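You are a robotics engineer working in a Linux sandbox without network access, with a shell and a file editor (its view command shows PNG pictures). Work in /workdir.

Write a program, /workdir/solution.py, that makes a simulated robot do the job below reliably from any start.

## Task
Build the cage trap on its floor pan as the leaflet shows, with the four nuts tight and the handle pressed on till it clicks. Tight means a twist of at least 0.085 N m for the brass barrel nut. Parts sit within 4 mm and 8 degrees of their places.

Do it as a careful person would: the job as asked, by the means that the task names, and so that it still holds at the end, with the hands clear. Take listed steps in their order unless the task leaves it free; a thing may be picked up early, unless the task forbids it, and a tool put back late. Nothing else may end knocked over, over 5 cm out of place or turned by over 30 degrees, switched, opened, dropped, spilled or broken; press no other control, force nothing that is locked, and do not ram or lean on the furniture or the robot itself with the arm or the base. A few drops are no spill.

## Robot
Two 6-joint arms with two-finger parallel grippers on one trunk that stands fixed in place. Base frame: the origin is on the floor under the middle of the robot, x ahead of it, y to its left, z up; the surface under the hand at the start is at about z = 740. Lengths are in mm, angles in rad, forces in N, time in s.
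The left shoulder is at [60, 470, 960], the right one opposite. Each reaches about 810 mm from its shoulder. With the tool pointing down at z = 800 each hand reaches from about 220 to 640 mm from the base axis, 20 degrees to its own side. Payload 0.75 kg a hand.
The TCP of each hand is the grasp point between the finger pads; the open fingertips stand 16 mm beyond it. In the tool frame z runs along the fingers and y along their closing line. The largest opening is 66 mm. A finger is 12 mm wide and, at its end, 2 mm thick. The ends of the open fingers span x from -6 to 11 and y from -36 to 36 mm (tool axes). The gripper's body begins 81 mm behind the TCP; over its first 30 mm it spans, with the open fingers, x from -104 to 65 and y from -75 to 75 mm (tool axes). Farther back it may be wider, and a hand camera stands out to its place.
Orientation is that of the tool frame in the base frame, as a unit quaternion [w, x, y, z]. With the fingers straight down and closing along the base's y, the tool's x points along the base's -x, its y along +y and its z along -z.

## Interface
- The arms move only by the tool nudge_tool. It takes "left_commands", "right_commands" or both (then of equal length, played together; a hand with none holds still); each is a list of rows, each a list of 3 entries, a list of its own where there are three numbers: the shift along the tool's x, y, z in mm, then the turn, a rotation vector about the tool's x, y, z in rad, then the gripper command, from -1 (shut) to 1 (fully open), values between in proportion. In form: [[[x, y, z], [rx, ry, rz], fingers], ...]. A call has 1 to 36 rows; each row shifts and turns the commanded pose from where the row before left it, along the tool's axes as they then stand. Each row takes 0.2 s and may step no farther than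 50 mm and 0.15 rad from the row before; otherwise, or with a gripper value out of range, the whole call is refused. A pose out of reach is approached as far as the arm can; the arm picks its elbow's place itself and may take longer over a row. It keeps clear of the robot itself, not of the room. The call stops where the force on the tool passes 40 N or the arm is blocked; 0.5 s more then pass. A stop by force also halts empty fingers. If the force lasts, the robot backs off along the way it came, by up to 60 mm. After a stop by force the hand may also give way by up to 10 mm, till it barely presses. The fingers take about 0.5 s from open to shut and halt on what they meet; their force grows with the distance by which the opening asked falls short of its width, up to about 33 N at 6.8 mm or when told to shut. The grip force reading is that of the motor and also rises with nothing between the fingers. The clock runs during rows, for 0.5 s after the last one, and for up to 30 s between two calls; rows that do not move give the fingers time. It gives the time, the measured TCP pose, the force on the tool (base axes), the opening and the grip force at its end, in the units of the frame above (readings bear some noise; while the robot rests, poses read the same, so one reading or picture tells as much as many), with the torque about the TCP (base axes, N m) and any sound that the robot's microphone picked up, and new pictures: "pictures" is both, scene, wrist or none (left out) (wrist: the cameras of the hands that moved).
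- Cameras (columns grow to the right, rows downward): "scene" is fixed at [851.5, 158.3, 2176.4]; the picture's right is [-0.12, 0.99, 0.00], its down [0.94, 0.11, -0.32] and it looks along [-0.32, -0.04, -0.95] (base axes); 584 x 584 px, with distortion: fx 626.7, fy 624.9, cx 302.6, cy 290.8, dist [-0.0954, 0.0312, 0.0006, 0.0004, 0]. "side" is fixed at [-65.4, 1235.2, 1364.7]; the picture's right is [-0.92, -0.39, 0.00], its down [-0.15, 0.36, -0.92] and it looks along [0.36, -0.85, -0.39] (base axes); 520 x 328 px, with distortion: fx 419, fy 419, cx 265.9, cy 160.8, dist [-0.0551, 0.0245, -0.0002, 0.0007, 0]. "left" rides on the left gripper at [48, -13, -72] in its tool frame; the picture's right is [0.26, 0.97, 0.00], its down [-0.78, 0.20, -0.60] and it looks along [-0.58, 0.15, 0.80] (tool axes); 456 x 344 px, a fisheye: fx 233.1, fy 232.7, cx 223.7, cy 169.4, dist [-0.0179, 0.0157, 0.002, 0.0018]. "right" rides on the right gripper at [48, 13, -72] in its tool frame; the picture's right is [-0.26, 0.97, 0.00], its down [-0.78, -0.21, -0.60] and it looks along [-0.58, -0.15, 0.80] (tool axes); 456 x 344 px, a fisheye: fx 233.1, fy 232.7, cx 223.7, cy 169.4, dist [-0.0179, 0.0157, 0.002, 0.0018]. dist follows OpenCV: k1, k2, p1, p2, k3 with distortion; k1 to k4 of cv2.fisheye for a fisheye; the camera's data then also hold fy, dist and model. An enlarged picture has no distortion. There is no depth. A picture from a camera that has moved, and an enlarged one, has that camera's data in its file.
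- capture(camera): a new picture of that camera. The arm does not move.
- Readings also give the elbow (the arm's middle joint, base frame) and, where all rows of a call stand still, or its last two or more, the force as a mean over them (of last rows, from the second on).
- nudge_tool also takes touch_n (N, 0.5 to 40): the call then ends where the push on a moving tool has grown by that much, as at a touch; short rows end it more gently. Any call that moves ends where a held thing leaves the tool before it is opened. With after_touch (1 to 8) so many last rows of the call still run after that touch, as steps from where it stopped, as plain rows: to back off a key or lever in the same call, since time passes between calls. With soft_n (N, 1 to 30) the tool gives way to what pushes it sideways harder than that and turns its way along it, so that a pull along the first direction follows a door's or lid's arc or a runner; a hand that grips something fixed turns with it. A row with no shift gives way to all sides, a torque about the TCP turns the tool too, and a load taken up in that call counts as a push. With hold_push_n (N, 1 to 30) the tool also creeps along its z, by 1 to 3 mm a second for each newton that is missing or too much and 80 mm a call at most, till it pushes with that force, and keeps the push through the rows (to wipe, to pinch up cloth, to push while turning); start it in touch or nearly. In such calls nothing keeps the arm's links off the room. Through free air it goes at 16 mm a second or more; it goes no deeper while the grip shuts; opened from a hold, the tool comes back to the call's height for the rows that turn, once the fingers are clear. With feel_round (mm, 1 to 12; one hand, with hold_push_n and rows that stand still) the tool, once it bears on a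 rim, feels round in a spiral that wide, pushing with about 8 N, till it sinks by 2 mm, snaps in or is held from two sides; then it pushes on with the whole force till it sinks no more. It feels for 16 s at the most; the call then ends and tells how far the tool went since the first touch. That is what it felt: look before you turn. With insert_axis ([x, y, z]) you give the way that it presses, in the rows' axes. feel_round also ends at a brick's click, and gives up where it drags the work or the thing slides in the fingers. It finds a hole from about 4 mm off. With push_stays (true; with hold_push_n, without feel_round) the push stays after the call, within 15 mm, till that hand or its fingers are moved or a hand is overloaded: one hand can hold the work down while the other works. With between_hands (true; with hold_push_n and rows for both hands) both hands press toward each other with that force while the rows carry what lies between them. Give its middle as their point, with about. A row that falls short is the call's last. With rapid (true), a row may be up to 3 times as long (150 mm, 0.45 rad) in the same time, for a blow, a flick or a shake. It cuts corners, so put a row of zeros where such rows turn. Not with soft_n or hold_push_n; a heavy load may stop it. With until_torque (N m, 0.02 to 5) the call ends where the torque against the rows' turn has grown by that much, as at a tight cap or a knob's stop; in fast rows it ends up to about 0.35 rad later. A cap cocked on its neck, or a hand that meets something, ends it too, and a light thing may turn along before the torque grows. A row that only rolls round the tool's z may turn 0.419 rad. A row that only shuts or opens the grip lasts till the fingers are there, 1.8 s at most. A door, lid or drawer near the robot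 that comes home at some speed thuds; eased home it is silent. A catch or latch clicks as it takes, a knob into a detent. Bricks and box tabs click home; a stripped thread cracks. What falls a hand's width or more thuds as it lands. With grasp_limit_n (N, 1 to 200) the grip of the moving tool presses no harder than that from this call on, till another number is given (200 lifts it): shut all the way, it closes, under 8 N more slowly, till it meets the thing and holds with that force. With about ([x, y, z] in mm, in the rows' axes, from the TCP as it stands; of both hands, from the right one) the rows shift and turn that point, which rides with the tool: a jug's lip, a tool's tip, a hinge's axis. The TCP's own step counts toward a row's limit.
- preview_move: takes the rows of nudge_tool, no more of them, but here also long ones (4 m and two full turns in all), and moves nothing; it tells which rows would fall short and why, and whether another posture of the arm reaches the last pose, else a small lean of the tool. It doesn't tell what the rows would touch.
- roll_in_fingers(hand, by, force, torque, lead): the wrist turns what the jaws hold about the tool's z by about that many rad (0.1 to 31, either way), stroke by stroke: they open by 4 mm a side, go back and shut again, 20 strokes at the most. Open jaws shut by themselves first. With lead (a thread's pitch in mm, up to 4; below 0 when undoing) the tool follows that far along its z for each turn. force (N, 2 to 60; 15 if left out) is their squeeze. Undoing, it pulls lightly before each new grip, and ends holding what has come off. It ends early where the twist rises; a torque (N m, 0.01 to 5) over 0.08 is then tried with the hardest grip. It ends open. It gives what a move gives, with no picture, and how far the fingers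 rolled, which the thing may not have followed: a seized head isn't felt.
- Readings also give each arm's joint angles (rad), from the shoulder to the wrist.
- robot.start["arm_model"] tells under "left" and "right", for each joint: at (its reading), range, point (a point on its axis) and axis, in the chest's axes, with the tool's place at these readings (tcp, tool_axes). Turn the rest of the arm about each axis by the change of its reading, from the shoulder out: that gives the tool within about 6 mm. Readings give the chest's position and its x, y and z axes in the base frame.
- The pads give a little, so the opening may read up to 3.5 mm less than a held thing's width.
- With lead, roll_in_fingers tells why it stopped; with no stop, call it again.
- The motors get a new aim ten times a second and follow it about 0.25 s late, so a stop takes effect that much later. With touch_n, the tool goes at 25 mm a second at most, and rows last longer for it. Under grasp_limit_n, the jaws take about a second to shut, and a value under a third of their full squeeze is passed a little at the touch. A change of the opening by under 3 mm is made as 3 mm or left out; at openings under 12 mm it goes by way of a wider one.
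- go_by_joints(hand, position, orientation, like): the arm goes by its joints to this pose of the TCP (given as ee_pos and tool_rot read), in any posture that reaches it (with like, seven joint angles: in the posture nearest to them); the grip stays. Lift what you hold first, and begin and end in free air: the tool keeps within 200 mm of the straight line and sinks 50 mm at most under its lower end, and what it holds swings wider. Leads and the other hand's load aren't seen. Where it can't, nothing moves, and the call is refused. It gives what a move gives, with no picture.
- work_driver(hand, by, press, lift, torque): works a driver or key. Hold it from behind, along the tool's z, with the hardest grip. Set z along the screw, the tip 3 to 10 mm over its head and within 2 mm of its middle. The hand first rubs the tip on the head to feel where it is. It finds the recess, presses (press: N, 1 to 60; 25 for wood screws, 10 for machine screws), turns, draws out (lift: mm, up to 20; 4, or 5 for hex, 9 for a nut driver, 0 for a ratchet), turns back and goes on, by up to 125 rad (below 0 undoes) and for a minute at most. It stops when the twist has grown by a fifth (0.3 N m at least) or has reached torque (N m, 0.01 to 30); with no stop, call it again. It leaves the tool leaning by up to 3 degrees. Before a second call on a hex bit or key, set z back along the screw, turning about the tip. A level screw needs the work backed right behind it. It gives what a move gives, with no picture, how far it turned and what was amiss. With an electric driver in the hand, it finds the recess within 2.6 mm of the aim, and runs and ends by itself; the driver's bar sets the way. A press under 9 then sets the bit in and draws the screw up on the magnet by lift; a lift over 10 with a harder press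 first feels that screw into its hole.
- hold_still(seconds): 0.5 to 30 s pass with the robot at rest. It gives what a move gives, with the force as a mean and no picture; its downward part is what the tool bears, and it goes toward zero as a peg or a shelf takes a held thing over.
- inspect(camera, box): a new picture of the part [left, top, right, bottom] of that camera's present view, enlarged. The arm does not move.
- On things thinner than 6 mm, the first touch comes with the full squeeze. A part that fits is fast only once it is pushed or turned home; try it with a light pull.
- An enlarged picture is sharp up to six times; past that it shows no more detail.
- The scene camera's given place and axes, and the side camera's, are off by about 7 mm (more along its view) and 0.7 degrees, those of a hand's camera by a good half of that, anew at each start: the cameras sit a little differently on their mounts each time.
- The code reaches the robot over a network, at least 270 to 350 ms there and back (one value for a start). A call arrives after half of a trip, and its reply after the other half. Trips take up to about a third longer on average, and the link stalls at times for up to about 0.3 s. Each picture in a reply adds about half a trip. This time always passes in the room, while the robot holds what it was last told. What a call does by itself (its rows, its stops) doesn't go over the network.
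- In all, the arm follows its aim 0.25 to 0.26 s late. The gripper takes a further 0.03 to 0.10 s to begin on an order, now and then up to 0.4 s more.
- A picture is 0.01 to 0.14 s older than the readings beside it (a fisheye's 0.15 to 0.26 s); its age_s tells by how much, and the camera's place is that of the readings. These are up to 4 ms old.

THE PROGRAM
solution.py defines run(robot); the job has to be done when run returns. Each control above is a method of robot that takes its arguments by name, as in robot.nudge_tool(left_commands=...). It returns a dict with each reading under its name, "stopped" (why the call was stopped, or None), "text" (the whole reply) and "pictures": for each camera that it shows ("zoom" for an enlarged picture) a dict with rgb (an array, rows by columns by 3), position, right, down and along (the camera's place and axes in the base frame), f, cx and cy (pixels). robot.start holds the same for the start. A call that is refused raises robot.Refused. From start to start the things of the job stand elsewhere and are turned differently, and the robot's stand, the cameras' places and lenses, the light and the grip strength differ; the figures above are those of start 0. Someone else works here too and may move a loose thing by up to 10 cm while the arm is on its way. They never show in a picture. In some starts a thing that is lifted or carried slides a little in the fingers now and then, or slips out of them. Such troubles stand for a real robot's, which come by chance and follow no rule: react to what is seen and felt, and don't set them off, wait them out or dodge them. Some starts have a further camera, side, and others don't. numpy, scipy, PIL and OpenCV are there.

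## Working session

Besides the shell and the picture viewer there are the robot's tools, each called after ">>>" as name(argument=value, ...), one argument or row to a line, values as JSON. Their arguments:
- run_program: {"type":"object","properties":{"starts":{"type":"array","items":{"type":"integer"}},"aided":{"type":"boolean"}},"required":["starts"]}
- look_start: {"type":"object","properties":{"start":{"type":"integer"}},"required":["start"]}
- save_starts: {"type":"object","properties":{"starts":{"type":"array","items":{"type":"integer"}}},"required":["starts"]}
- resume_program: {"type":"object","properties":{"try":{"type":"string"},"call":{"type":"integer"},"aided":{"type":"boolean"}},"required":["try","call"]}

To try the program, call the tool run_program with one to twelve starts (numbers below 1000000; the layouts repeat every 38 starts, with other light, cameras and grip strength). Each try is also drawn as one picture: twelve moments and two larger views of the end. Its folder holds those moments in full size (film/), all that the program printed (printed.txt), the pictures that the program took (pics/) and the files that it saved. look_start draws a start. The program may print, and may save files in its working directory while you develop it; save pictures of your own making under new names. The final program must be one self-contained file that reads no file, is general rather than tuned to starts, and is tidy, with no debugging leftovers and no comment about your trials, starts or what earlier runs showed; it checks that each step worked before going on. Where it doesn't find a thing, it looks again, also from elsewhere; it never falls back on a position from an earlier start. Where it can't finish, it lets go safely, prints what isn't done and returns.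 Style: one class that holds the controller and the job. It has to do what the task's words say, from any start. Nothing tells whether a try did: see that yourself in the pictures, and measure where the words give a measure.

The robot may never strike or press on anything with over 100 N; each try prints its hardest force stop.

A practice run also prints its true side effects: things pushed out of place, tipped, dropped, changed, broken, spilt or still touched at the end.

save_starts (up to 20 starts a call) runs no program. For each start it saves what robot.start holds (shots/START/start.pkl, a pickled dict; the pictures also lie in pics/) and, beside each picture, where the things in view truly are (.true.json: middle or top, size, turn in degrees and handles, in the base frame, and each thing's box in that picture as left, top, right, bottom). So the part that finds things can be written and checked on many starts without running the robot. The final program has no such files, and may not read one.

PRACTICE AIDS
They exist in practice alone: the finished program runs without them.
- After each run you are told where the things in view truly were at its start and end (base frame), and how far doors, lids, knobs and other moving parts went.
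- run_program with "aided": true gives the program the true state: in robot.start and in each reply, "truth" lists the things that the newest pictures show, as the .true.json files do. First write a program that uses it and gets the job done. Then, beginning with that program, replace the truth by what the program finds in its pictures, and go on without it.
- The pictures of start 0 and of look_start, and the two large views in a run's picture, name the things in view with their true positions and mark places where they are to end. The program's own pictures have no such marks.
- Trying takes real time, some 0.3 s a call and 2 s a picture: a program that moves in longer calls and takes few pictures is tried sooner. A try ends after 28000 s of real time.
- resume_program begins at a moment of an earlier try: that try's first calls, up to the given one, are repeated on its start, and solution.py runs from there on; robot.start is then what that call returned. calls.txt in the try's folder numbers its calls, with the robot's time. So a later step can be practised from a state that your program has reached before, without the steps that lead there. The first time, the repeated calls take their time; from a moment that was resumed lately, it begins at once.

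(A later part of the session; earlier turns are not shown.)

>>> run_program(
  starts=[20,23,24,25,26,27,28,29,30,31,32,33],
  aided=true,
)

```text
start 20: the program ran to its end; ended at 465 s after 331 calls; force stops 0; side effects: tr side0 is still touched; picture: runs/025_start20/film.png
truly, at the start (base frame, mm): yellow treadle middle [375.0, 132.0, 778.0], turned -90.0 degrees; orange bait cup middle [330.0, 329.0, 771.0], turned 74.0 degrees; grooved corner post middle [438.0, -193.0, 810.0], turned -90.0 degrees; grooved corner post middle [438.0, -255.0, 810.0], turned -90.0 degrees; grooved corner post middle [438.0, -317.0, 810.0], turned -90.0 degrees; grooved corner post middle [438.0, -379.0, 810.0], turned -90.0 degrees; long green side panel middle [605.0, 310.0, 808.0], turned -90.0 degrees; long green side panel middle [540.0, 310.0, 808.0], turned -90.0 degrees; green end panel middle [415.0, 395.0, 808.0], turned 0.0 degrees; low grey bait guard middle [415.0, 325.0, 789.0], turned 0.0 degrees; red drop shutter middle [415.0, 252.0, 825.0], turned 0.0 degrees; trap roof middle [565.0, -290.0, 786.0], turned -90.0 degrees; blue trigger lever middle [349.0, -1.0, 766.0], turned 57.0 degrees; brass barrel nut middle [301.0, -404.0, 746.0], turned 86.0 degrees; brass barrel nut middle [396.0, -258.0, 766.0], turned -35.0 degrees; brass barrel nut middle [348.0, -262.0, 766.0], turned -102.0 degrees
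truly, at the end (base frame, mm): yellow treadle middle [375.0, 132.0, 778.0], turned -90.0 degrees; orange bait cup middle [330.0, 329.0, 771.0], turned 74.0 degrees; grooved corner post middle [438.0, -193.0, 810.0], turned -90.0 degrees; grooved corner post middle [437.0, -255.0, 810.0], turned -90.0 degrees; grooved corner post middle [438.0, -316.0, 810.0], turned -89.0 degrees; grooved corner post middle [437.0, -378.0, 810.0], turned -90.0 degrees; long green side panel middle [358.0, 543.0, 973.0], turned 94.0 degrees; long green side panel middle [544.0, 310.0, 808.0], turned -90.0 degrees; green end panel middle [417.0, 395.0, 808.0], turned 0.0 degrees; low grey bait guard middle [415.0, 325.0, 789.0], turned 0.0 degrees; red drop shutter middle [417.0, 255.0, 825.0], turned 0.0 degrees; trap roof middle [565.0, -290.0, 786.0], turned -90.0 degrees; blue trigger lever middle [349.0, -1.0, 766.0], turned 57.0 degrees; brass barrel nut middle [301.0, -404.0, 746.0], turned 86.0 degrees; brass barrel nut middle [396.0, -258.0, 766.0], turned -35.0 degrees; brass barrel nut middle [348.0, -262.0, 766.0], turned -102.0 degrees
long panel the long panel has missed its way in
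long panel the left hand is held up
bait guard the bait guard is not where it was
  not back
treadle the left hand is held up

start 23: the program ran to its end; ended at 550 s after 383 calls; force stops 0; side effects: none; picture: runs/025_start23/film.png
truly, at the start (base frame, mm): yellow treadle middle [375.0, 183.0, 778.0], turned -90.0 degrees; orange bait cup middle [280.0, 62.0, 756.0], turned -90.0 degrees; grooved corner post middle [438.0, -143.0, 810.0], turned -90.0 degrees; grooved corner post middle [438.0, -205.0, 810.0], turned -90.0 degrees; grooved corner post middle [438.0, -267.0, 810.0], turned -90.0 degrees; grooved corner post middle [438.0, -329.0, 810.0], turned -90.0 degrees; long green side panel middle [605.0, 360.0, 808.0], turned -90.0 degrees; long green side panel middle [540.0, 360.0, 808.0], turned -90.0 degrees; green end panel middle [415.0, 445.0, 808.0], turned 0.0 degrees; low grey bait guard middle [415.0, 375.0, 789.0], turned 0.0 degrees; red drop shutter middle [415.0, 302.0, 825.0], turned 0.0 degrees; trap roof middle [565.0, -240.0, 786.0], turned -90.0 degrees; blue trigger lever middle [303.0, -236.0, 758.0], turned -146.0 degrees; brass barrel nut middle [382.0, 33.0, 766.0], turned -160.0 degrees; brass barrel nut middle [387.0, -254.0, 766.0], turned 34.0 degrees; brass barrel nut middle [474.0, -317.0, 766.0], turned -44.0 degrees
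truly, at the end (base frame, mm): yellow treadle middle [377.0, 183.0, 778.0], turned -90.0 degrees; orange bait cup middle [280.0, 62.0, 756.0], turned -90.0 degrees; grooved corner post middle [439.0, -142.0, 810.0], turned -90.0 degrees; grooved corner post middle [439.0, -204.0, 810.0], turned -90.0 degrees; grooved corner post middle [439.0, -267.0, 810.0], turned -87.0 degrees; grooved corner post middle [439.0, -330.0, 810.0], turned -89.0 degrees; long green side panel middle [605.0, 359.0, 808.0], turned -90.0 degrees; long green side panel middle [540.0, 359.0, 808.0], turned -90.0 degrees; green end panel middle [415.0, 446.0, 808.0], turned 0.0 degrees; low grey bait guard middle [416.0, 375.0, 789.0], turned 0.0 degrees; red drop shutter middle [414.0, 305.0, 825.0], turned 0.0 degrees; trap roof middle [564.0, -241.0, 786.0], turned -90.0 degrees; blue trigger lever middle [302.0, -236.0, 758.0], turned -146.0 degrees; brass barrel nut middle [382.0, 33.0, 766.0], turned -160.0 degrees; brass barrel nut middle [387.0, -254.0, 766.0], turned 34.0 degrees; brass barrel nut middle [474.0, -317.0, 766.0], turned -44.0 degrees
corner post the right arm was stopped: stopped in row 4 (right hand): the held thi

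start 24: the program ran to its end; ended at 109 s after 71 calls; force stops 0; side effects: none; picture: runs/025_start24/film.png
truly, at the start (base frame, mm): yellow treadle middle [375.0, 32.0, 778.0], turned -90.0 degrees; orange bait cup middle [441.0, -251.0, 771.0], turned -170.0 degrees; grooved corner post middle [438.0, -293.0, 810.0], turned -90.0 degrees; grooved corner post middle [438.0, -355.0, 810.0], turned -90.0 degrees; grooved corner post middle [438.0, -417.0, 810.0], turned -90.0 degrees; grooved corner post middle [438.0, -479.0, 810.0], turned -90.0 degrees; long green side panel middle [605.0, 210.0, 808.0], turned -90.0 degrees; long green side panel middle [540.0, 210.0, 808.0], turned -90.0 degrees; green end panel middle [415.0, 295.0, 808.0], turned 0.0 degrees; low grey bait guard middle [415.0, 225.0, 789.0], turned 0.0 degrees; red drop shutter middle [415.0, 152.0, 825.0], turned 0.0 degrees; trap roof middle [565.0, -390.0, 786.0], turned -90.0 degrees; blue trigger lever middle [308.0, 133.0, 745.0], turned -84.0 degrees; brass barrel nut middle [420.0, -162.0, 766.0], turned 159.0 degrees; brass barrel nut middle [360.0, -365.0, 766.0], turned -90.0 degrees; brass barrel nut middle [359.0, -470.0, 766.0], turned -177.0 degrees
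truly, at the end (base frame, mm): yellow treadle middle [375.0, 32.0, 778.0], turned -90.0 degrees; orange bait cup middle [441.0, -251.0, 771.0], turned -170.0 degrees; grooved corner post middle [438.0, -293.0, 810.0], turned -90.0 degrees; grooved corner post middle [438.0, -355.0, 810.0], turned -90.0 degrees; grooved corner post middle [438.0, -417.0, 810.0], turned -90.0 degrees; grooved corner post middle [438.0, -479.0, 810.0], turned -90.0 degrees; long green side panel middle [605.0, 210.0, 808.0], turned -90.0 degrees; long green side panel middle [540.0, 210.0, 808.0], turned -90.0 degrees; green end panel middle [415.0, 295.0, 808.0], turned 0.0 degrees; low grey bait guard middle [415.0, 225.0, 789.0], turned 0.0 degrees; red drop shutter middle [415.0, 152.0, 825.0], turned 0.0 degrees; trap roof middle [565.0, -390.0, 786.0], turned -90.0 degrees; blue trigger lever middle [308.0, 133.0, 745.0], turned -84.0 degrees; brass barrel nut middle [420.0, -162.0, 766.0], turned 159.0 degrees; brass barrel nut middle [360.0, -365.0, 766.0], turned -90.0 degrees; brass barrel nut middle [359.0, -470.0, 766.0], turned -177.0 degrees

start 25: the program ran to its end; ended at 104 s after 70 calls; force stops 0; side effects: none; picture: runs/025_start25/film.png
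truly, at the start (base frame, mm): yellow treadle middle [375.0, 133.0, 778.0], turned -90.0 degrees; orange bait cup middle [453.0, -149.0, 771.0], turned -9.0 degrees; grooved corner post middle [438.0, -193.0, 810.0], turned -90.0 degrees; grooved corner post middle [438.0, -255.0, 810.0], turned -90.0 degrees; grooved corner post middle [438.0, -317.0, 810.0], turned -90.0 degrees; grooved corner post middle [438.0, -379.0, 810.0], turned -90.0 degrees; long green side panel middle [605.0, 310.0, 808.0], turned -90.0 degrees; long green side panel middle [540.0, 310.0, 808.0], turned -90.0 degrees; green end panel middle [415.0, 395.0, 808.0], turned 0.0 degrees; low grey bait guard middle [415.0, 325.0, 789.0], turned 0.0 degrees; red drop shutter middle [415.0, 252.0, 825.0], turned 0.0 degrees; trap roof middle [565.0, -290.0, 786.0], turned -90.0 degrees; blue trigger lever middle [311.0, -54.0, 766.0], turned 135.0 degrees; brass barrel nut middle [329.0, -418.0, 766.0], turned 79.0 degrees; brass barrel nut middle [383.0, -285.0, 766.0], turned 65.0 degrees; brass barrel nut middle [406.0, -396.0, 766.0], turned -32.0 degrees
truly, at the end (base frame, mm): yellow treadle middle [375.0, 133.0, 778.0], turned -90.0 degrees; orange bait cup middle [453.0, -149.0, 771.0], turned -9.0 degrees; grooved corner post middle [438.0, -193.0, 810.0], turned -90.0 degrees; grooved corner post middle [438.0, -255.0, 810.0], turned -90.0 degrees; grooved corner post middle [438.0, -317.0, 810.0], turned -90.0 degrees; grooved corner post middle [438.0, -379.0, 810.0], turned -90.0 degrees; long green side panel middle [605.0, 310.0, 808.0], turned -90.0 degrees; long green side panel middle [540.0, 310.0, 808.0], turned -90.0 degrees; green end panel middle [415.0, 395.0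, 808.0], turned 0.0 degrees; low grey bait guard middle [415.0, 325.0, 789.0], turned 0.0 degrees; red drop shutter middle [415.0, 252.0, 825.0], turned 0.0 degrees; trap roof middle [565.0, -290.0, 786.0], turned -90.0 degrees; blue trigger lever middle [311.0, -54.0, 766.0], turned 135.0 degrees; brass barrel nut middle [329.0, -418.0, 766.0], turned 79.0 degrees; brass barrel nut middle [383.0, -285.0, 766.0], turned 65.0 degrees; brass barrel nut middle [406.0, -396.0, 766.0], turned -32.0 degrees

start 26: the program ran to its end; ended at 114 s after 74 calls; force stops 0; side effects: none; picture: runs/025_start26/film.png
truly, at the start (base frame, mm): yellow treadle middle [425.0, 182.0, 778.0], turned -90.0 degrees; orange bait cup middle [667.0, 59.0, 771.0], turned 179.0 degrees; grooved corner post middle [488.0, -143.0, 810.0], turned -90.0 degrees; grooved corner post middle [488.0, -205.0, 810.0], turned -90.0 degrees; grooved corner post middle [488.0, -267.0, 810.0], turned -90.0 degrees; grooved corner post middle [488.0, -329.0, 810.0], turned -90.0 degrees; long green side panel middle [655.0, 360.0, 808.0], turned -90.0 degrees; long green side panel middle [590.0, 360.0, 808.0], turned -90.0 degrees; green end panel middle [465.0, 445.0, 808.0], turned 0.0 degrees; low grey bait guard middle [465.0, 375.0, 789.0], turned 0.0 degrees; red drop shutter middle [465.0, 302.0, 825.0], turned 0.0 degrees; trap roof middle [615.0, -240.0, 786.0], turned -90.0 degrees; blue trigger lever middle [353.0, -283.0, 745.0], turned -89.0 degrees; brass barrel nut middle [390.0, -105.0, 766.0], turned 116.0 degrees; brass barrel nut middle [421.0, -311.0, 766.0], turned -100.0 degrees; brass barrel nut middle [448.0, -368.0, 766.0], turned 164.0 degrees
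truly, at the end (base frame, mm): yellow treadle middle [425.0, 182.0, 778.0], turned -90.0 degrees; orange bait cup middle [667.0, 59.0, 771.0], turned 179.0 degrees; grooved corner post middle [488.0, -143.0, 810.0], turned -90.0 degrees; grooved corner post middle [488.0, -205.0, 810.0], turned -90.0 degrees; grooved corner post middle [488.0, -267.0, 810.0], turned -90.0 degrees; grooved corner post middle [488.0, -329.0, 810.0], turned -90.0 degrees; long green side panel middle [655.0, 360.0, 808.0], turned -90.0 degrees; long green side panel middle [590.0, 360.0, 808.0], turned -90.0 degrees; green end panel middle [465.0, 445.0, 808.0], turned 0.0 degrees; low grey bait guard middle [465.0, 375.0, 789.0], turned 0.0 degrees; red drop shutter middle [465.0, 302.0, 825.0], turned 0.0 degrees; trap roof middle [615.0, -240.0, 786.0], turned -90.0 degrees; blue trigger lever middle [353.0, -283.0, 745.0], turned -89.0 degrees; brass barrel nut middle [390.0, -105.0, 766.0], turned 116.0 degrees; brass barrel nut middle [421.0, -311.0, 766.0], turned -100.0 degrees; brass barrel nut middle [448.0, -368.0, 766.0], turned 164.0 degrees

start 27: the program ran to its end; ended at 104 s after 68 calls; force stops 0; side effects: none; picture: runs/025_start27/film.png
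truly, at the start (base frame, mm): yellow treadle middle [425.0, 132.0, 778.0], turned -90.0 degrees; orange bait cup middle [409.0, 50.0, 771.0], turned -172.0 degrees; grooved corner post middle [488.0, -193.0, 810.0], turned -90.0 degrees; grooved corner post middle [488.0, -255.0, 810.0], turned -90.0 degrees; grooved corner post middle [488.0, -317.0, 810.0], turned -90.0 degrees; grooved corner post middle [488.0, -379.0, 810.0], turned -90.0 degrees; long green side panel middle [655.0, 310.0, 808.0], turned -90.0 degrees; long green side panel middle [590.0, 310.0, 808.0], turned -90.0 degrees; green end panel middle [465.0, 395.0, 808.0], turned 0.0 degrees; low grey bait guard middle [465.0, 325.0, 789.0], turned 0.0 degrees; red drop shutter middle [465.0, 252.0, 825.0], turned 0.0 degrees; trap roof middle [615.0, -290.0, 786.0], turned -90.0 degrees; blue trigger lever middle [420.0, -23.0, 766.0], turned -48.0 degrees; brass barrel nut middle [359.0, -130.0, 746.0], turned 90.0 degrees; brass barrel nut middle [476.0, -416.0, 766.0], turned -170.0 degrees; brass barrel nut middle [400.0, -333.0, 766.0], turned 87.0 degrees
truly, at the end (base frame, mm): yellow treadle middle [425.0, 132.0, 778.0], turned -90.0 degrees; orange bait cup middle [409.0, 50.0, 771.0], turned -172.0 degrees; grooved corner post middle [488.0, -193.0, 810.0], turned -90.0 degrees; grooved corner post middle [488.0, -255.0, 810.0], turned -90.0 degrees; grooved corner post middle [488.0, -317.0, 810.0], turned -90.0 degrees; grooved corner post middle [488.0, -379.0, 810.0], turned -90.0 degrees; long green side panel middle [655.0, 310.0, 808.0], turned -90.0 degrees; long green side panel middle [590.0, 310.0, 808.0], turned -90.0 degrees; green end panel middle [465.0, 395.0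, 808.0], turned 0.0 degrees; low grey bait guard middle [465.0, 325.0, 789.0], turned 0.0 degrees; red drop shutter middle [465.0, 252.0, 825.0], turned 0.0 degrees; trap roof middle [615.0, -290.0, 786.0], turned -90.0 degrees; blue trigger lever middle [420.0, -23.0, 766.0], turned -48.0 degrees; brass barrel nut middle [359.0, -130.0, 746.0], turned 90.0 degrees; brass barrel nut middle [476.0, -416.0, 766.0], turned -170.0 degrees; brass barrel nut middle [400.0, -333.0, 766.0], turned 87.0 degrees

start 28: the program ran to its end; ended at 102 s after 77 calls; force stops 0; side effects: none; picture: runs/025_start28/film.png
truly, at the start (base frame, mm): yellow treadle middle [375.0, 32.0, 778.0], turned -90.0 degrees; orange bait cup middle [292.0, -149.0, 756.0], turned 88.0 degrees; grooved corner post middle [438.0, -293.0, 810.0], turned -90.0 degrees; grooved corner post middle [438.0, -355.0, 810.0], turned -90.0 degrees; grooved corner post middle [438.0, -417.0, 810.0], turned -90.0 degrees; grooved corner post middle [438.0, -479.0, 810.0], turned -90.0 degrees; long green side panel middle [605.0, 210.0, 808.0], turned -90.0 degrees; long green side panel middle [540.0, 210.0, 808.0], turned -90.0 degrees; green end panel middle [415.0, 295.0, 808.0], turned 0.0 degrees; low grey bait guard middle [415.0, 225.0, 789.0], turned 0.0 degrees; red drop shutter middle [415.0, 152.0, 825.0], turned 0.0 degrees; trap roof middle [565.0, -390.0, 786.0], turned -90.0 degrees; blue trigger lever middle [647.0, -82.0, 766.0], turned -4.0 degrees; brass barrel nut middle [332.0, -339.0, 766.0], turned -68.0 degrees; brass barrel nut middle [350.0, -517.0, 766.0], turned -135.0 degrees; brass barrel nut middle [393.0, -470.0, 766.0], turned -93.0 degrees
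truly, at the end (base frame, mm): yellow treadle middle [375.0, 32.0, 778.0], turned -90.0 degrees; orange bait cup middle [292.0, -149.0, 756.0], turned 88.0 degrees; grooved corner post middle [438.0, -293.0, 810.0], turned -90.0 degrees; grooved corner post middle [438.0, -355.0, 810.0], turned -90.0 degrees; grooved corner post middle [438.0, -417.0, 810.0], turned -90.0 degrees; grooved corner post middle [438.0, -479.0, 810.0], turned -90.0 degrees; long green side panel middle [605.0, 210.0, 808.0], turned -90.0 degrees; long green side panel middle [540.0, 210.0, 808.0], turned -90.0 degrees; green end panel middle [415.0, 295.0, 808.0], turned 0.0 degrees; low grey bait guard middle [415.0, 225.0, 789.0], turned 0.0 degrees; red drop shutter middle [415.0, 152.0, 825.0], turned 0.0 degrees; trap roof middle [565.0, -390.0, 786.0], turned -90.0 degrees; blue trigger lever middle [647.0, -82.0, 766.0], turned -4.0 degrees; brass barrel nut middle [332.0, -339.0, 766.0], turned -68.0 degrees; brass barrel nut middle [350.0, -517.0, 766.0], turned -135.0 degrees; brass barrel nut middle [393.0, -470.0, 766.0], turned -93.0 degrees

start 29: the program ran to its end; ended at 104 s after 69 calls; force stops 0; side effects: none; picture: runs/025_start29/film.png
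truly, at the start (base frame, mm): yellow treadle middle [325.0, 133.0, 778.0], turned -90.0 degrees; orange bait cup middle [574.0, 59.0, 771.0], turned 158.0 degrees; grooved corner post middle [388.0, -193.0, 810.0], turned -90.0 degrees; grooved corner post middle [388.0, -255.0, 810.0], turned -90.0 degrees; grooved corner post middle [388.0, -317.0, 810.0], turned -90.0 degrees; grooved corner post middle [388.0, -379.0, 810.0], turned -90.0 degrees; long green side panel middle [555.0, 310.0, 808.0], turned -90.0 degrees; long green side panel middle [490.0, 310.0, 808.0], turned -90.0 degrees; green end panel middle [365.0, 395.0, 808.0], turned 0.0 degrees; low grey bait guard middle [365.0, 325.0, 789.0], turned 0.0 degrees; red drop shutter middle [365.0, 252.0, 825.0], turned 0.0 degrees; trap roof middle [515.0, -290.0, 786.0], turned -90.0 degrees; blue trigger lever middle [294.0, -51.0, 766.0], turned 95.0 degrees; brass barrel nut middle [331.0, -193.0, 766.0], turned -178.0 degrees; brass barrel nut middle [298.0, -396.0, 766.0], turned 35.0 degrees; brass barrel nut middle [422.0, -382.0, 766.0], turned 159.0 degrees
truly, at the end (base frame, mm): yellow treadle middle [325.0, 133.0, 778.0], turned -90.0 degrees; orange bait cup middle [574.0, 59.0, 771.0], turned 158.0 degrees; grooved corner post middle [388.0, -193.0, 810.0], turned -90.0 degrees; grooved corner post middle [388.0, -255.0, 810.0], turned -90.0 degrees; grooved corner post middle [388.0, -317.0, 810.0], turned -90.0 degrees; grooved corner post middle [388.0, -379.0, 810.0], turned -90.0 degrees; long green side panel middle [555.0, 310.0, 808.0], turned -90.0 degrees; long green side panel middle [490.0, 310.0, 808.0], turned -90.0 degrees; green end panel middle [365.0, 395.0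, 808.0], turned 0.0 degrees; low grey bait guard middle [365.0, 325.0, 789.0], turned 0.0 degrees; red drop shutter middle [365.0, 252.0, 825.0], turned 0.0 degrees; trap roof middle [515.0, -290.0, 786.0], turned -90.0 degrees; blue trigger lever middle [294.0, -51.0, 766.0], turned 95.0 degrees; brass barrel nut middle [331.0, -193.0, 766.0], turned -178.0 degrees; brass barrel nut middle [298.0, -396.0, 766.0], turned 35.0 degrees; brass barrel nut middle [422.0, -382.0, 766.0], turned 159.0 degrees

start 30: the program ran to its end; ended at 107 s after 73 calls; force stops 0; side effects: none; picture: runs/025_start30/film.png
truly, at the start (base frame, mm): yellow treadle middle [325.0, 132.0, 778.0], turned -90.0 degrees; orange bait cup middle [582.0, -55.0, 771.0], turned 25.0 degrees; grooved corner post middle [388.0, -193.0, 810.0], turned -90.0 degrees; grooved corner post middle [388.0, -255.0, 810.0], turned -90.0 degrees; grooved corner post middle [388.0, -317.0, 810.0], turned -90.0 degrees; grooved corner post middle [388.0, -379.0, 810.0], turned -90.0 degrees; long green side panel middle [555.0, 310.0, 808.0], turned -90.0 degrees; long green side panel middle [490.0, 310.0, 808.0], turned -90.0 degrees; green end panel middle [365.0, 395.0, 808.0], turned 0.0 degrees; low grey bait guard middle [365.0, 325.0, 789.0], turned 0.0 degrees; red drop shutter middle [365.0, 252.0, 825.0], turned 0.0 degrees; trap roof middle [515.0, -290.0, 786.0], turned -90.0 degrees; blue trigger lever middle [359.0, 39.0, 766.0], turned 22.0 degrees; brass barrel nut middle [290.0, -335.0, 766.0], turned 177.0 degrees; brass barrel nut middle [428.0, -391.0, 766.0], turned 154.0 degrees; brass barrel nut middle [327.0, -329.0, 766.0], turned -49.0 degrees
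truly, at the end (base frame, mm): yellow treadle middle [325.0, 132.0, 778.0], turned -90.0 degrees; orange bait cup middle [582.0, -55.0, 771.0], turned 25.0 degrees; grooved corner post middle [388.0, -193.0, 810.0], turned -90.0 degrees; grooved corner post middle [388.0, -255.0, 810.0], turned -90.0 degrees; grooved corner post middle [388.0, -317.0, 810.0], turned -90.0 degrees; grooved corner post middle [388.0, -379.0, 810.0], turned -90.0 degrees; long green side panel middle [555.0, 310.0, 808.0], turned -90.0 degrees; long green side panel middle [490.0, 310.0, 808.0], turned -90.0 degrees; green end panel middle [365.0, 395.0, 808.0], turned 0.0 degrees; low grey bait guard middle [365.0, 325.0, 789.0], turned 0.0 degrees; red drop shutter middle [365.0, 252.0, 825.0], turned 0.0 degrees; trap roof middle [515.0, -290.0, 786.0], turned -90.0 degrees; blue trigger lever middle [359.0, 39.0, 766.0], turned 22.0 degrees; brass barrel nut middle [290.0, -335.0, 766.0], turned 177.0 degrees; brass barrel nut middle [428.0, -391.0, 766.0], turned 154.0 degrees; brass barrel nut middle [327.0, -329.0, 766.0], turned -49.0 degrees

start 31: the program ran to its end; ended at 104 s after 73 calls; force stops 0; side effects: none; picture: runs/025_start31/film.png
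truly, at the start (base frame, mm): yellow treadle middle [375.0, 132.0, 778.0], turned -90.0 degrees; orange bait cup middle [398.0, 54.0, 771.0], turned 50.0 degrees; grooved corner post middle [438.0, -193.0, 810.0], turned -90.0 degrees; grooved corner post middle [438.0, -255.0, 810.0], turned -90.0 degrees; grooved corner post middle [438.0, -317.0, 810.0], turned -90.0 degrees; grooved corner post middle [438.0, -379.0, 810.0], turned -90.0 degrees; long green side panel middle [605.0, 310.0, 808.0], turned -90.0 degrees; long green side panel middle [540.0, 310.0, 808.0], turned -90.0 degrees; green end panel middle [415.0, 395.0, 808.0], turned 0.0 degrees; low grey bait guard middle [415.0, 325.0, 789.0], turned 0.0 degrees; red drop shutter middle [415.0, 252.0, 825.0], turned 0.0 degrees; trap roof middle [565.0, -290.0, 786.0], turned -90.0 degrees; blue trigger lever middle [299.0, -123.0, 745.0], turned 96.0 degrees; brass barrel nut middle [396.0, -127.0, 766.0], turned 119.0 degrees; brass barrel nut middle [472.0, -338.0, 766.0], turned -72.0 degrees; brass barrel nut middle [392.0, -285.0, 766.0], turned 34.0 degrees
truly, at the end (base frame, mm): yellow treadle middle [375.0, 132.0, 778.0], turned -90.0 degrees; orange bait cup middle [398.0, 54.0, 771.0], turned 50.0 degrees; grooved corner post middle [438.0, -193.0, 810.0], turned -90.0 degrees; grooved corner post middle [438.0, -255.0, 810.0], turned -90.0 degrees; grooved corner post middle [438.0, -317.0, 810.0], turned -90.0 degrees; grooved corner post middle [438.0, -379.0, 810.0], turned -90.0 degrees; long green side panel middle [605.0, 310.0, 808.0], turned -90.0 degrees; long green side panel middle [540.0, 310.0, 808.0], turned -90.0 degrees; green end panel middle [415.0, 395.0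, 808.0], turned 0.0 degrees; low grey bait guard middle [415.0, 325.0, 789.0], turned 0.0 degrees; red drop shutter middle [415.0, 252.0, 825.0], turned 0.0 degrees; trap roof middle [565.0, -290.0, 786.0], turned -90.0 degrees; blue trigger lever middle [299.0, -123.0, 745.0], turned 96.0 degrees; brass barrel nut middle [396.0, -127.0, 766.0], turned 119.0 degrees; brass barrel nut middle [472.0, -338.0, 766.0], turned -72.0 degrees; brass barrel nut middle [392.0, -285.0, 766.0], turned 34.0 degrees

start 32: the program ran to its end; ended at 107 s after 70 calls; force stops 0; side effects: none; picture: runs/025_start32/film.png
truly, at the start (base frame, mm): yellow treadle middle [375.0, 132.0, 778.0], turned -90.0 degrees; orange bait cup middle [375.0, 35.0, 771.0], turned -90.0 degrees; grooved corner post middle [438.0, -193.0, 810.0], turned -90.0 degrees; grooved corner post middle [438.0, -255.0, 810.0], turned -90.0 degrees; grooved corner post middle [438.0, -317.0, 810.0], turned -90.0 degrees; grooved corner post middle [438.0, -379.0, 810.0], turned -90.0 degrees; long green side panel middle [605.0, 310.0, 808.0], turned -90.0 degrees; long green side panel middle [540.0, 310.0, 808.0], turned -90.0 degrees; green end panel middle [415.0, 395.0, 808.0], turned 0.0 degrees; low grey bait guard middle [415.0, 325.0, 789.0], turned 0.0 degrees; red drop shutter middle [415.0, 252.0, 825.0], turned 0.0 degrees; trap roof middle [565.0, -290.0, 786.0], turned -90.0 degrees; blue trigger lever middle [366.0, -213.0, 766.0], turned -144.0 degrees; brass barrel nut middle [324.0, -34.0, 766.0], turned -36.0 degrees; brass barrel nut middle [367.0, -405.0, 766.0], turned -179.0 degrees; brass barrel nut middle [366.0, -274.0, 766.0], turned 139.0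 degrees
truly, at the end (base frame, mm): yellow treadle middle [375.0, 132.0, 778.0], turned -90.0 degrees; orange bait cup middle [375.0, 35.0, 771.0], turned -90.0 degrees; grooved corner post middle [438.0, -193.0, 810.0], turned -90.0 degrees; grooved corner post middle [438.0, -255.0, 810.0], turned -90.0 degrees; grooved corner post middle [438.0, -317.0, 810.0], turned -90.0 degrees; grooved corner post middle [438.0, -379.0, 810.0], turned -90.0 degrees; long green side panel middle [605.0, 310.0, 808.0], turned -90.0 degrees; long green side panel middle [540.0, 310.0, 808.0], turned -90.0 degrees; green end panel middle [415.0, 395.0, 808.0], turned 0.0 degrees; low grey bait guard middle [415.0, 325.0, 789.0], turned 0.0 degrees; red drop shutter middle [415.0, 252.0, 825.0], turned 0.0 degrees; trap roof middle [565.0, -290.0, 786.0], turned -90.0 degrees; blue trigger lever middle [366.0, -213.0, 766.0], turned -144.0 degrees; brass barrel nut middle [324.0, -34.0, 766.0], turned -36.0 degrees; brass barrel nut middle [367.0, -405.0, 766.0], turned -179.0 degrees; brass barrel nut middle [366.0, -274.0, 766.0], turned 139.0 degrees

start 33: the program ran to its end; ended at 104 s after 69 calls; force stops 0; side effects: none; picture: runs/025_start33/film.png
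truly, at the start (base frame, mm): yellow treadle middle [375.0, 83.0, 778.0], turned -90.0 degrees; orange bait cup middle [281.0, -11.0, 756.0], turned 84.0 degrees; grooved corner post middle [438.0, -243.0, 810.0], turned -90.0 degrees; grooved corner post middle [438.0, -305.0, 810.0], turned -90.0 degrees; grooved corner post middle [438.0, -367.0, 810.0], turned -90.0 degrees; grooved corner post middle [438.0, -429.0, 810.0], turned -90.0 degrees; long green side panel middle [605.0, 260.0, 808.0], turned -90.0 degrees; long green side panel middle [540.0, 260.0, 808.0], turned -90.0 degrees; green end panel middle [415.0, 345.0, 808.0], turned 0.0 degrees; low grey bait guard middle [415.0, 275.0, 789.0], turned 0.0 degrees; red drop shutter middle [415.0, 202.0, 825.0], turned 0.0 degrees; trap roof middle [565.0, -340.0, 786.0], turned -90.0 degrees; blue trigger lever middle [375.0, -88.0, 766.0], turned -90.0 degrees; brass barrel nut middle [326.0, -180.0, 766.0], turned 131.0 degrees; brass barrel nut middle [406.0, -367.0, 766.0], turned 36.0 degrees; brass barrel nut middle [471.0, -348.0, 766.0], turned 173.0 degrees
truly, at the end (base frame, mm): yellow treadle middle [375.0, 83.0, 778.0], turned -90.0 degrees; orange bait cup middle [281.0, -11.0, 756.0], turned 84.0 degrees; grooved corner post middle [438.0, -243.0, 810.0], turned -90.0 degrees; grooved corner post middle [438.0, -305.0, 810.0], turned -90.0 degrees; grooved corner post middle [438.0, -367.0, 810.0], turned -90.0 degrees; grooved corner post middle [438.0, -429.0, 810.0], turned -90.0 degrees; long green side panel middle [605.0, 260.0, 808.0], turned -90.0 degrees; long green side panel middle [540.0, 260.0, 808.0], turned -90.0 degrees; green end panel middle [415.0, 345.0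, 808.0], turned 0.0 degrees; low grey bait guard middle [415.0, 275.0, 789.0], turned 0.0 degrees; red drop shutter middle [415.0, 202.0, 825.0], turned 0.0 degrees; trap roof middle [565.0, -340.0, 786.0], turned -90.0 degrees; blue trigger lever middle [375.0, -88.0, 766.0], turned -90.0 degrees; brass barrel nut middle [326.0, -180.0, 766.0], turned 131.0 degrees; brass barrel nut middle [406.0, -367.0, 766.0], turned 36.0 degrees; brass barrel nut middle [471.0, -348.0, 766.0], turned 173.0 degrees
```

```bash
cd /workdir && wc -l src/*.py dev/*.py tools/*
```

```text
    217 src/a_head.py
    330 src/b_kit.py
    316 src/c_motion.py
    203 src/d_vision.py
     65 src/e_calib.py
    171 src/f_find.py
    188 src/g_plan.py
    428 src/h_job.py
     60 dev/click.py
    111 dev/e1.py
     14 dev/e2.py
     30 dev/e3.py
     21 dev/e4.py
     22 dev/e5.py
     27 dev/hard.py
    131 dev/harness.py
      7 dev/job.py
     43 dev/screen.py
      0 tools/__pycache__
     15 tools/anyor.py
      7 tools/build.py
     33 tools/calan.py
     32 tools/calan2.py
     29 tools/calfit.py
     21 tools/drift.py
      4 tools/ed.py
     75 tools/geo.py
     15 tools/hard.py
      3 tools/ins.sh
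     36 tools/kin.py
      3 tools/lg.sh
     84 tools/meas.py
     20 tools/mk_gauge.py
    114 tools/mock.py
     13 tools/mont.py
     10 tools/mv.py
     11 tools/nuts.py
     16 tools/off.py
     14 tools/ortho.py
     15 tools/rect.py
      9 tools/slides.py
     17 tools/stats.py
     16 tools/t_board.py
     14 tools/t_cup.py
     42 tools/t_find.py
     30 tools/t_gauge.py
     18 tools/t_obs.py
     60 tools/t_plan.py
     35 tools/t_reach.py
     24 tools/t_reg.py
   3219 totalwc: tools/__pycache__: Is a directory
```

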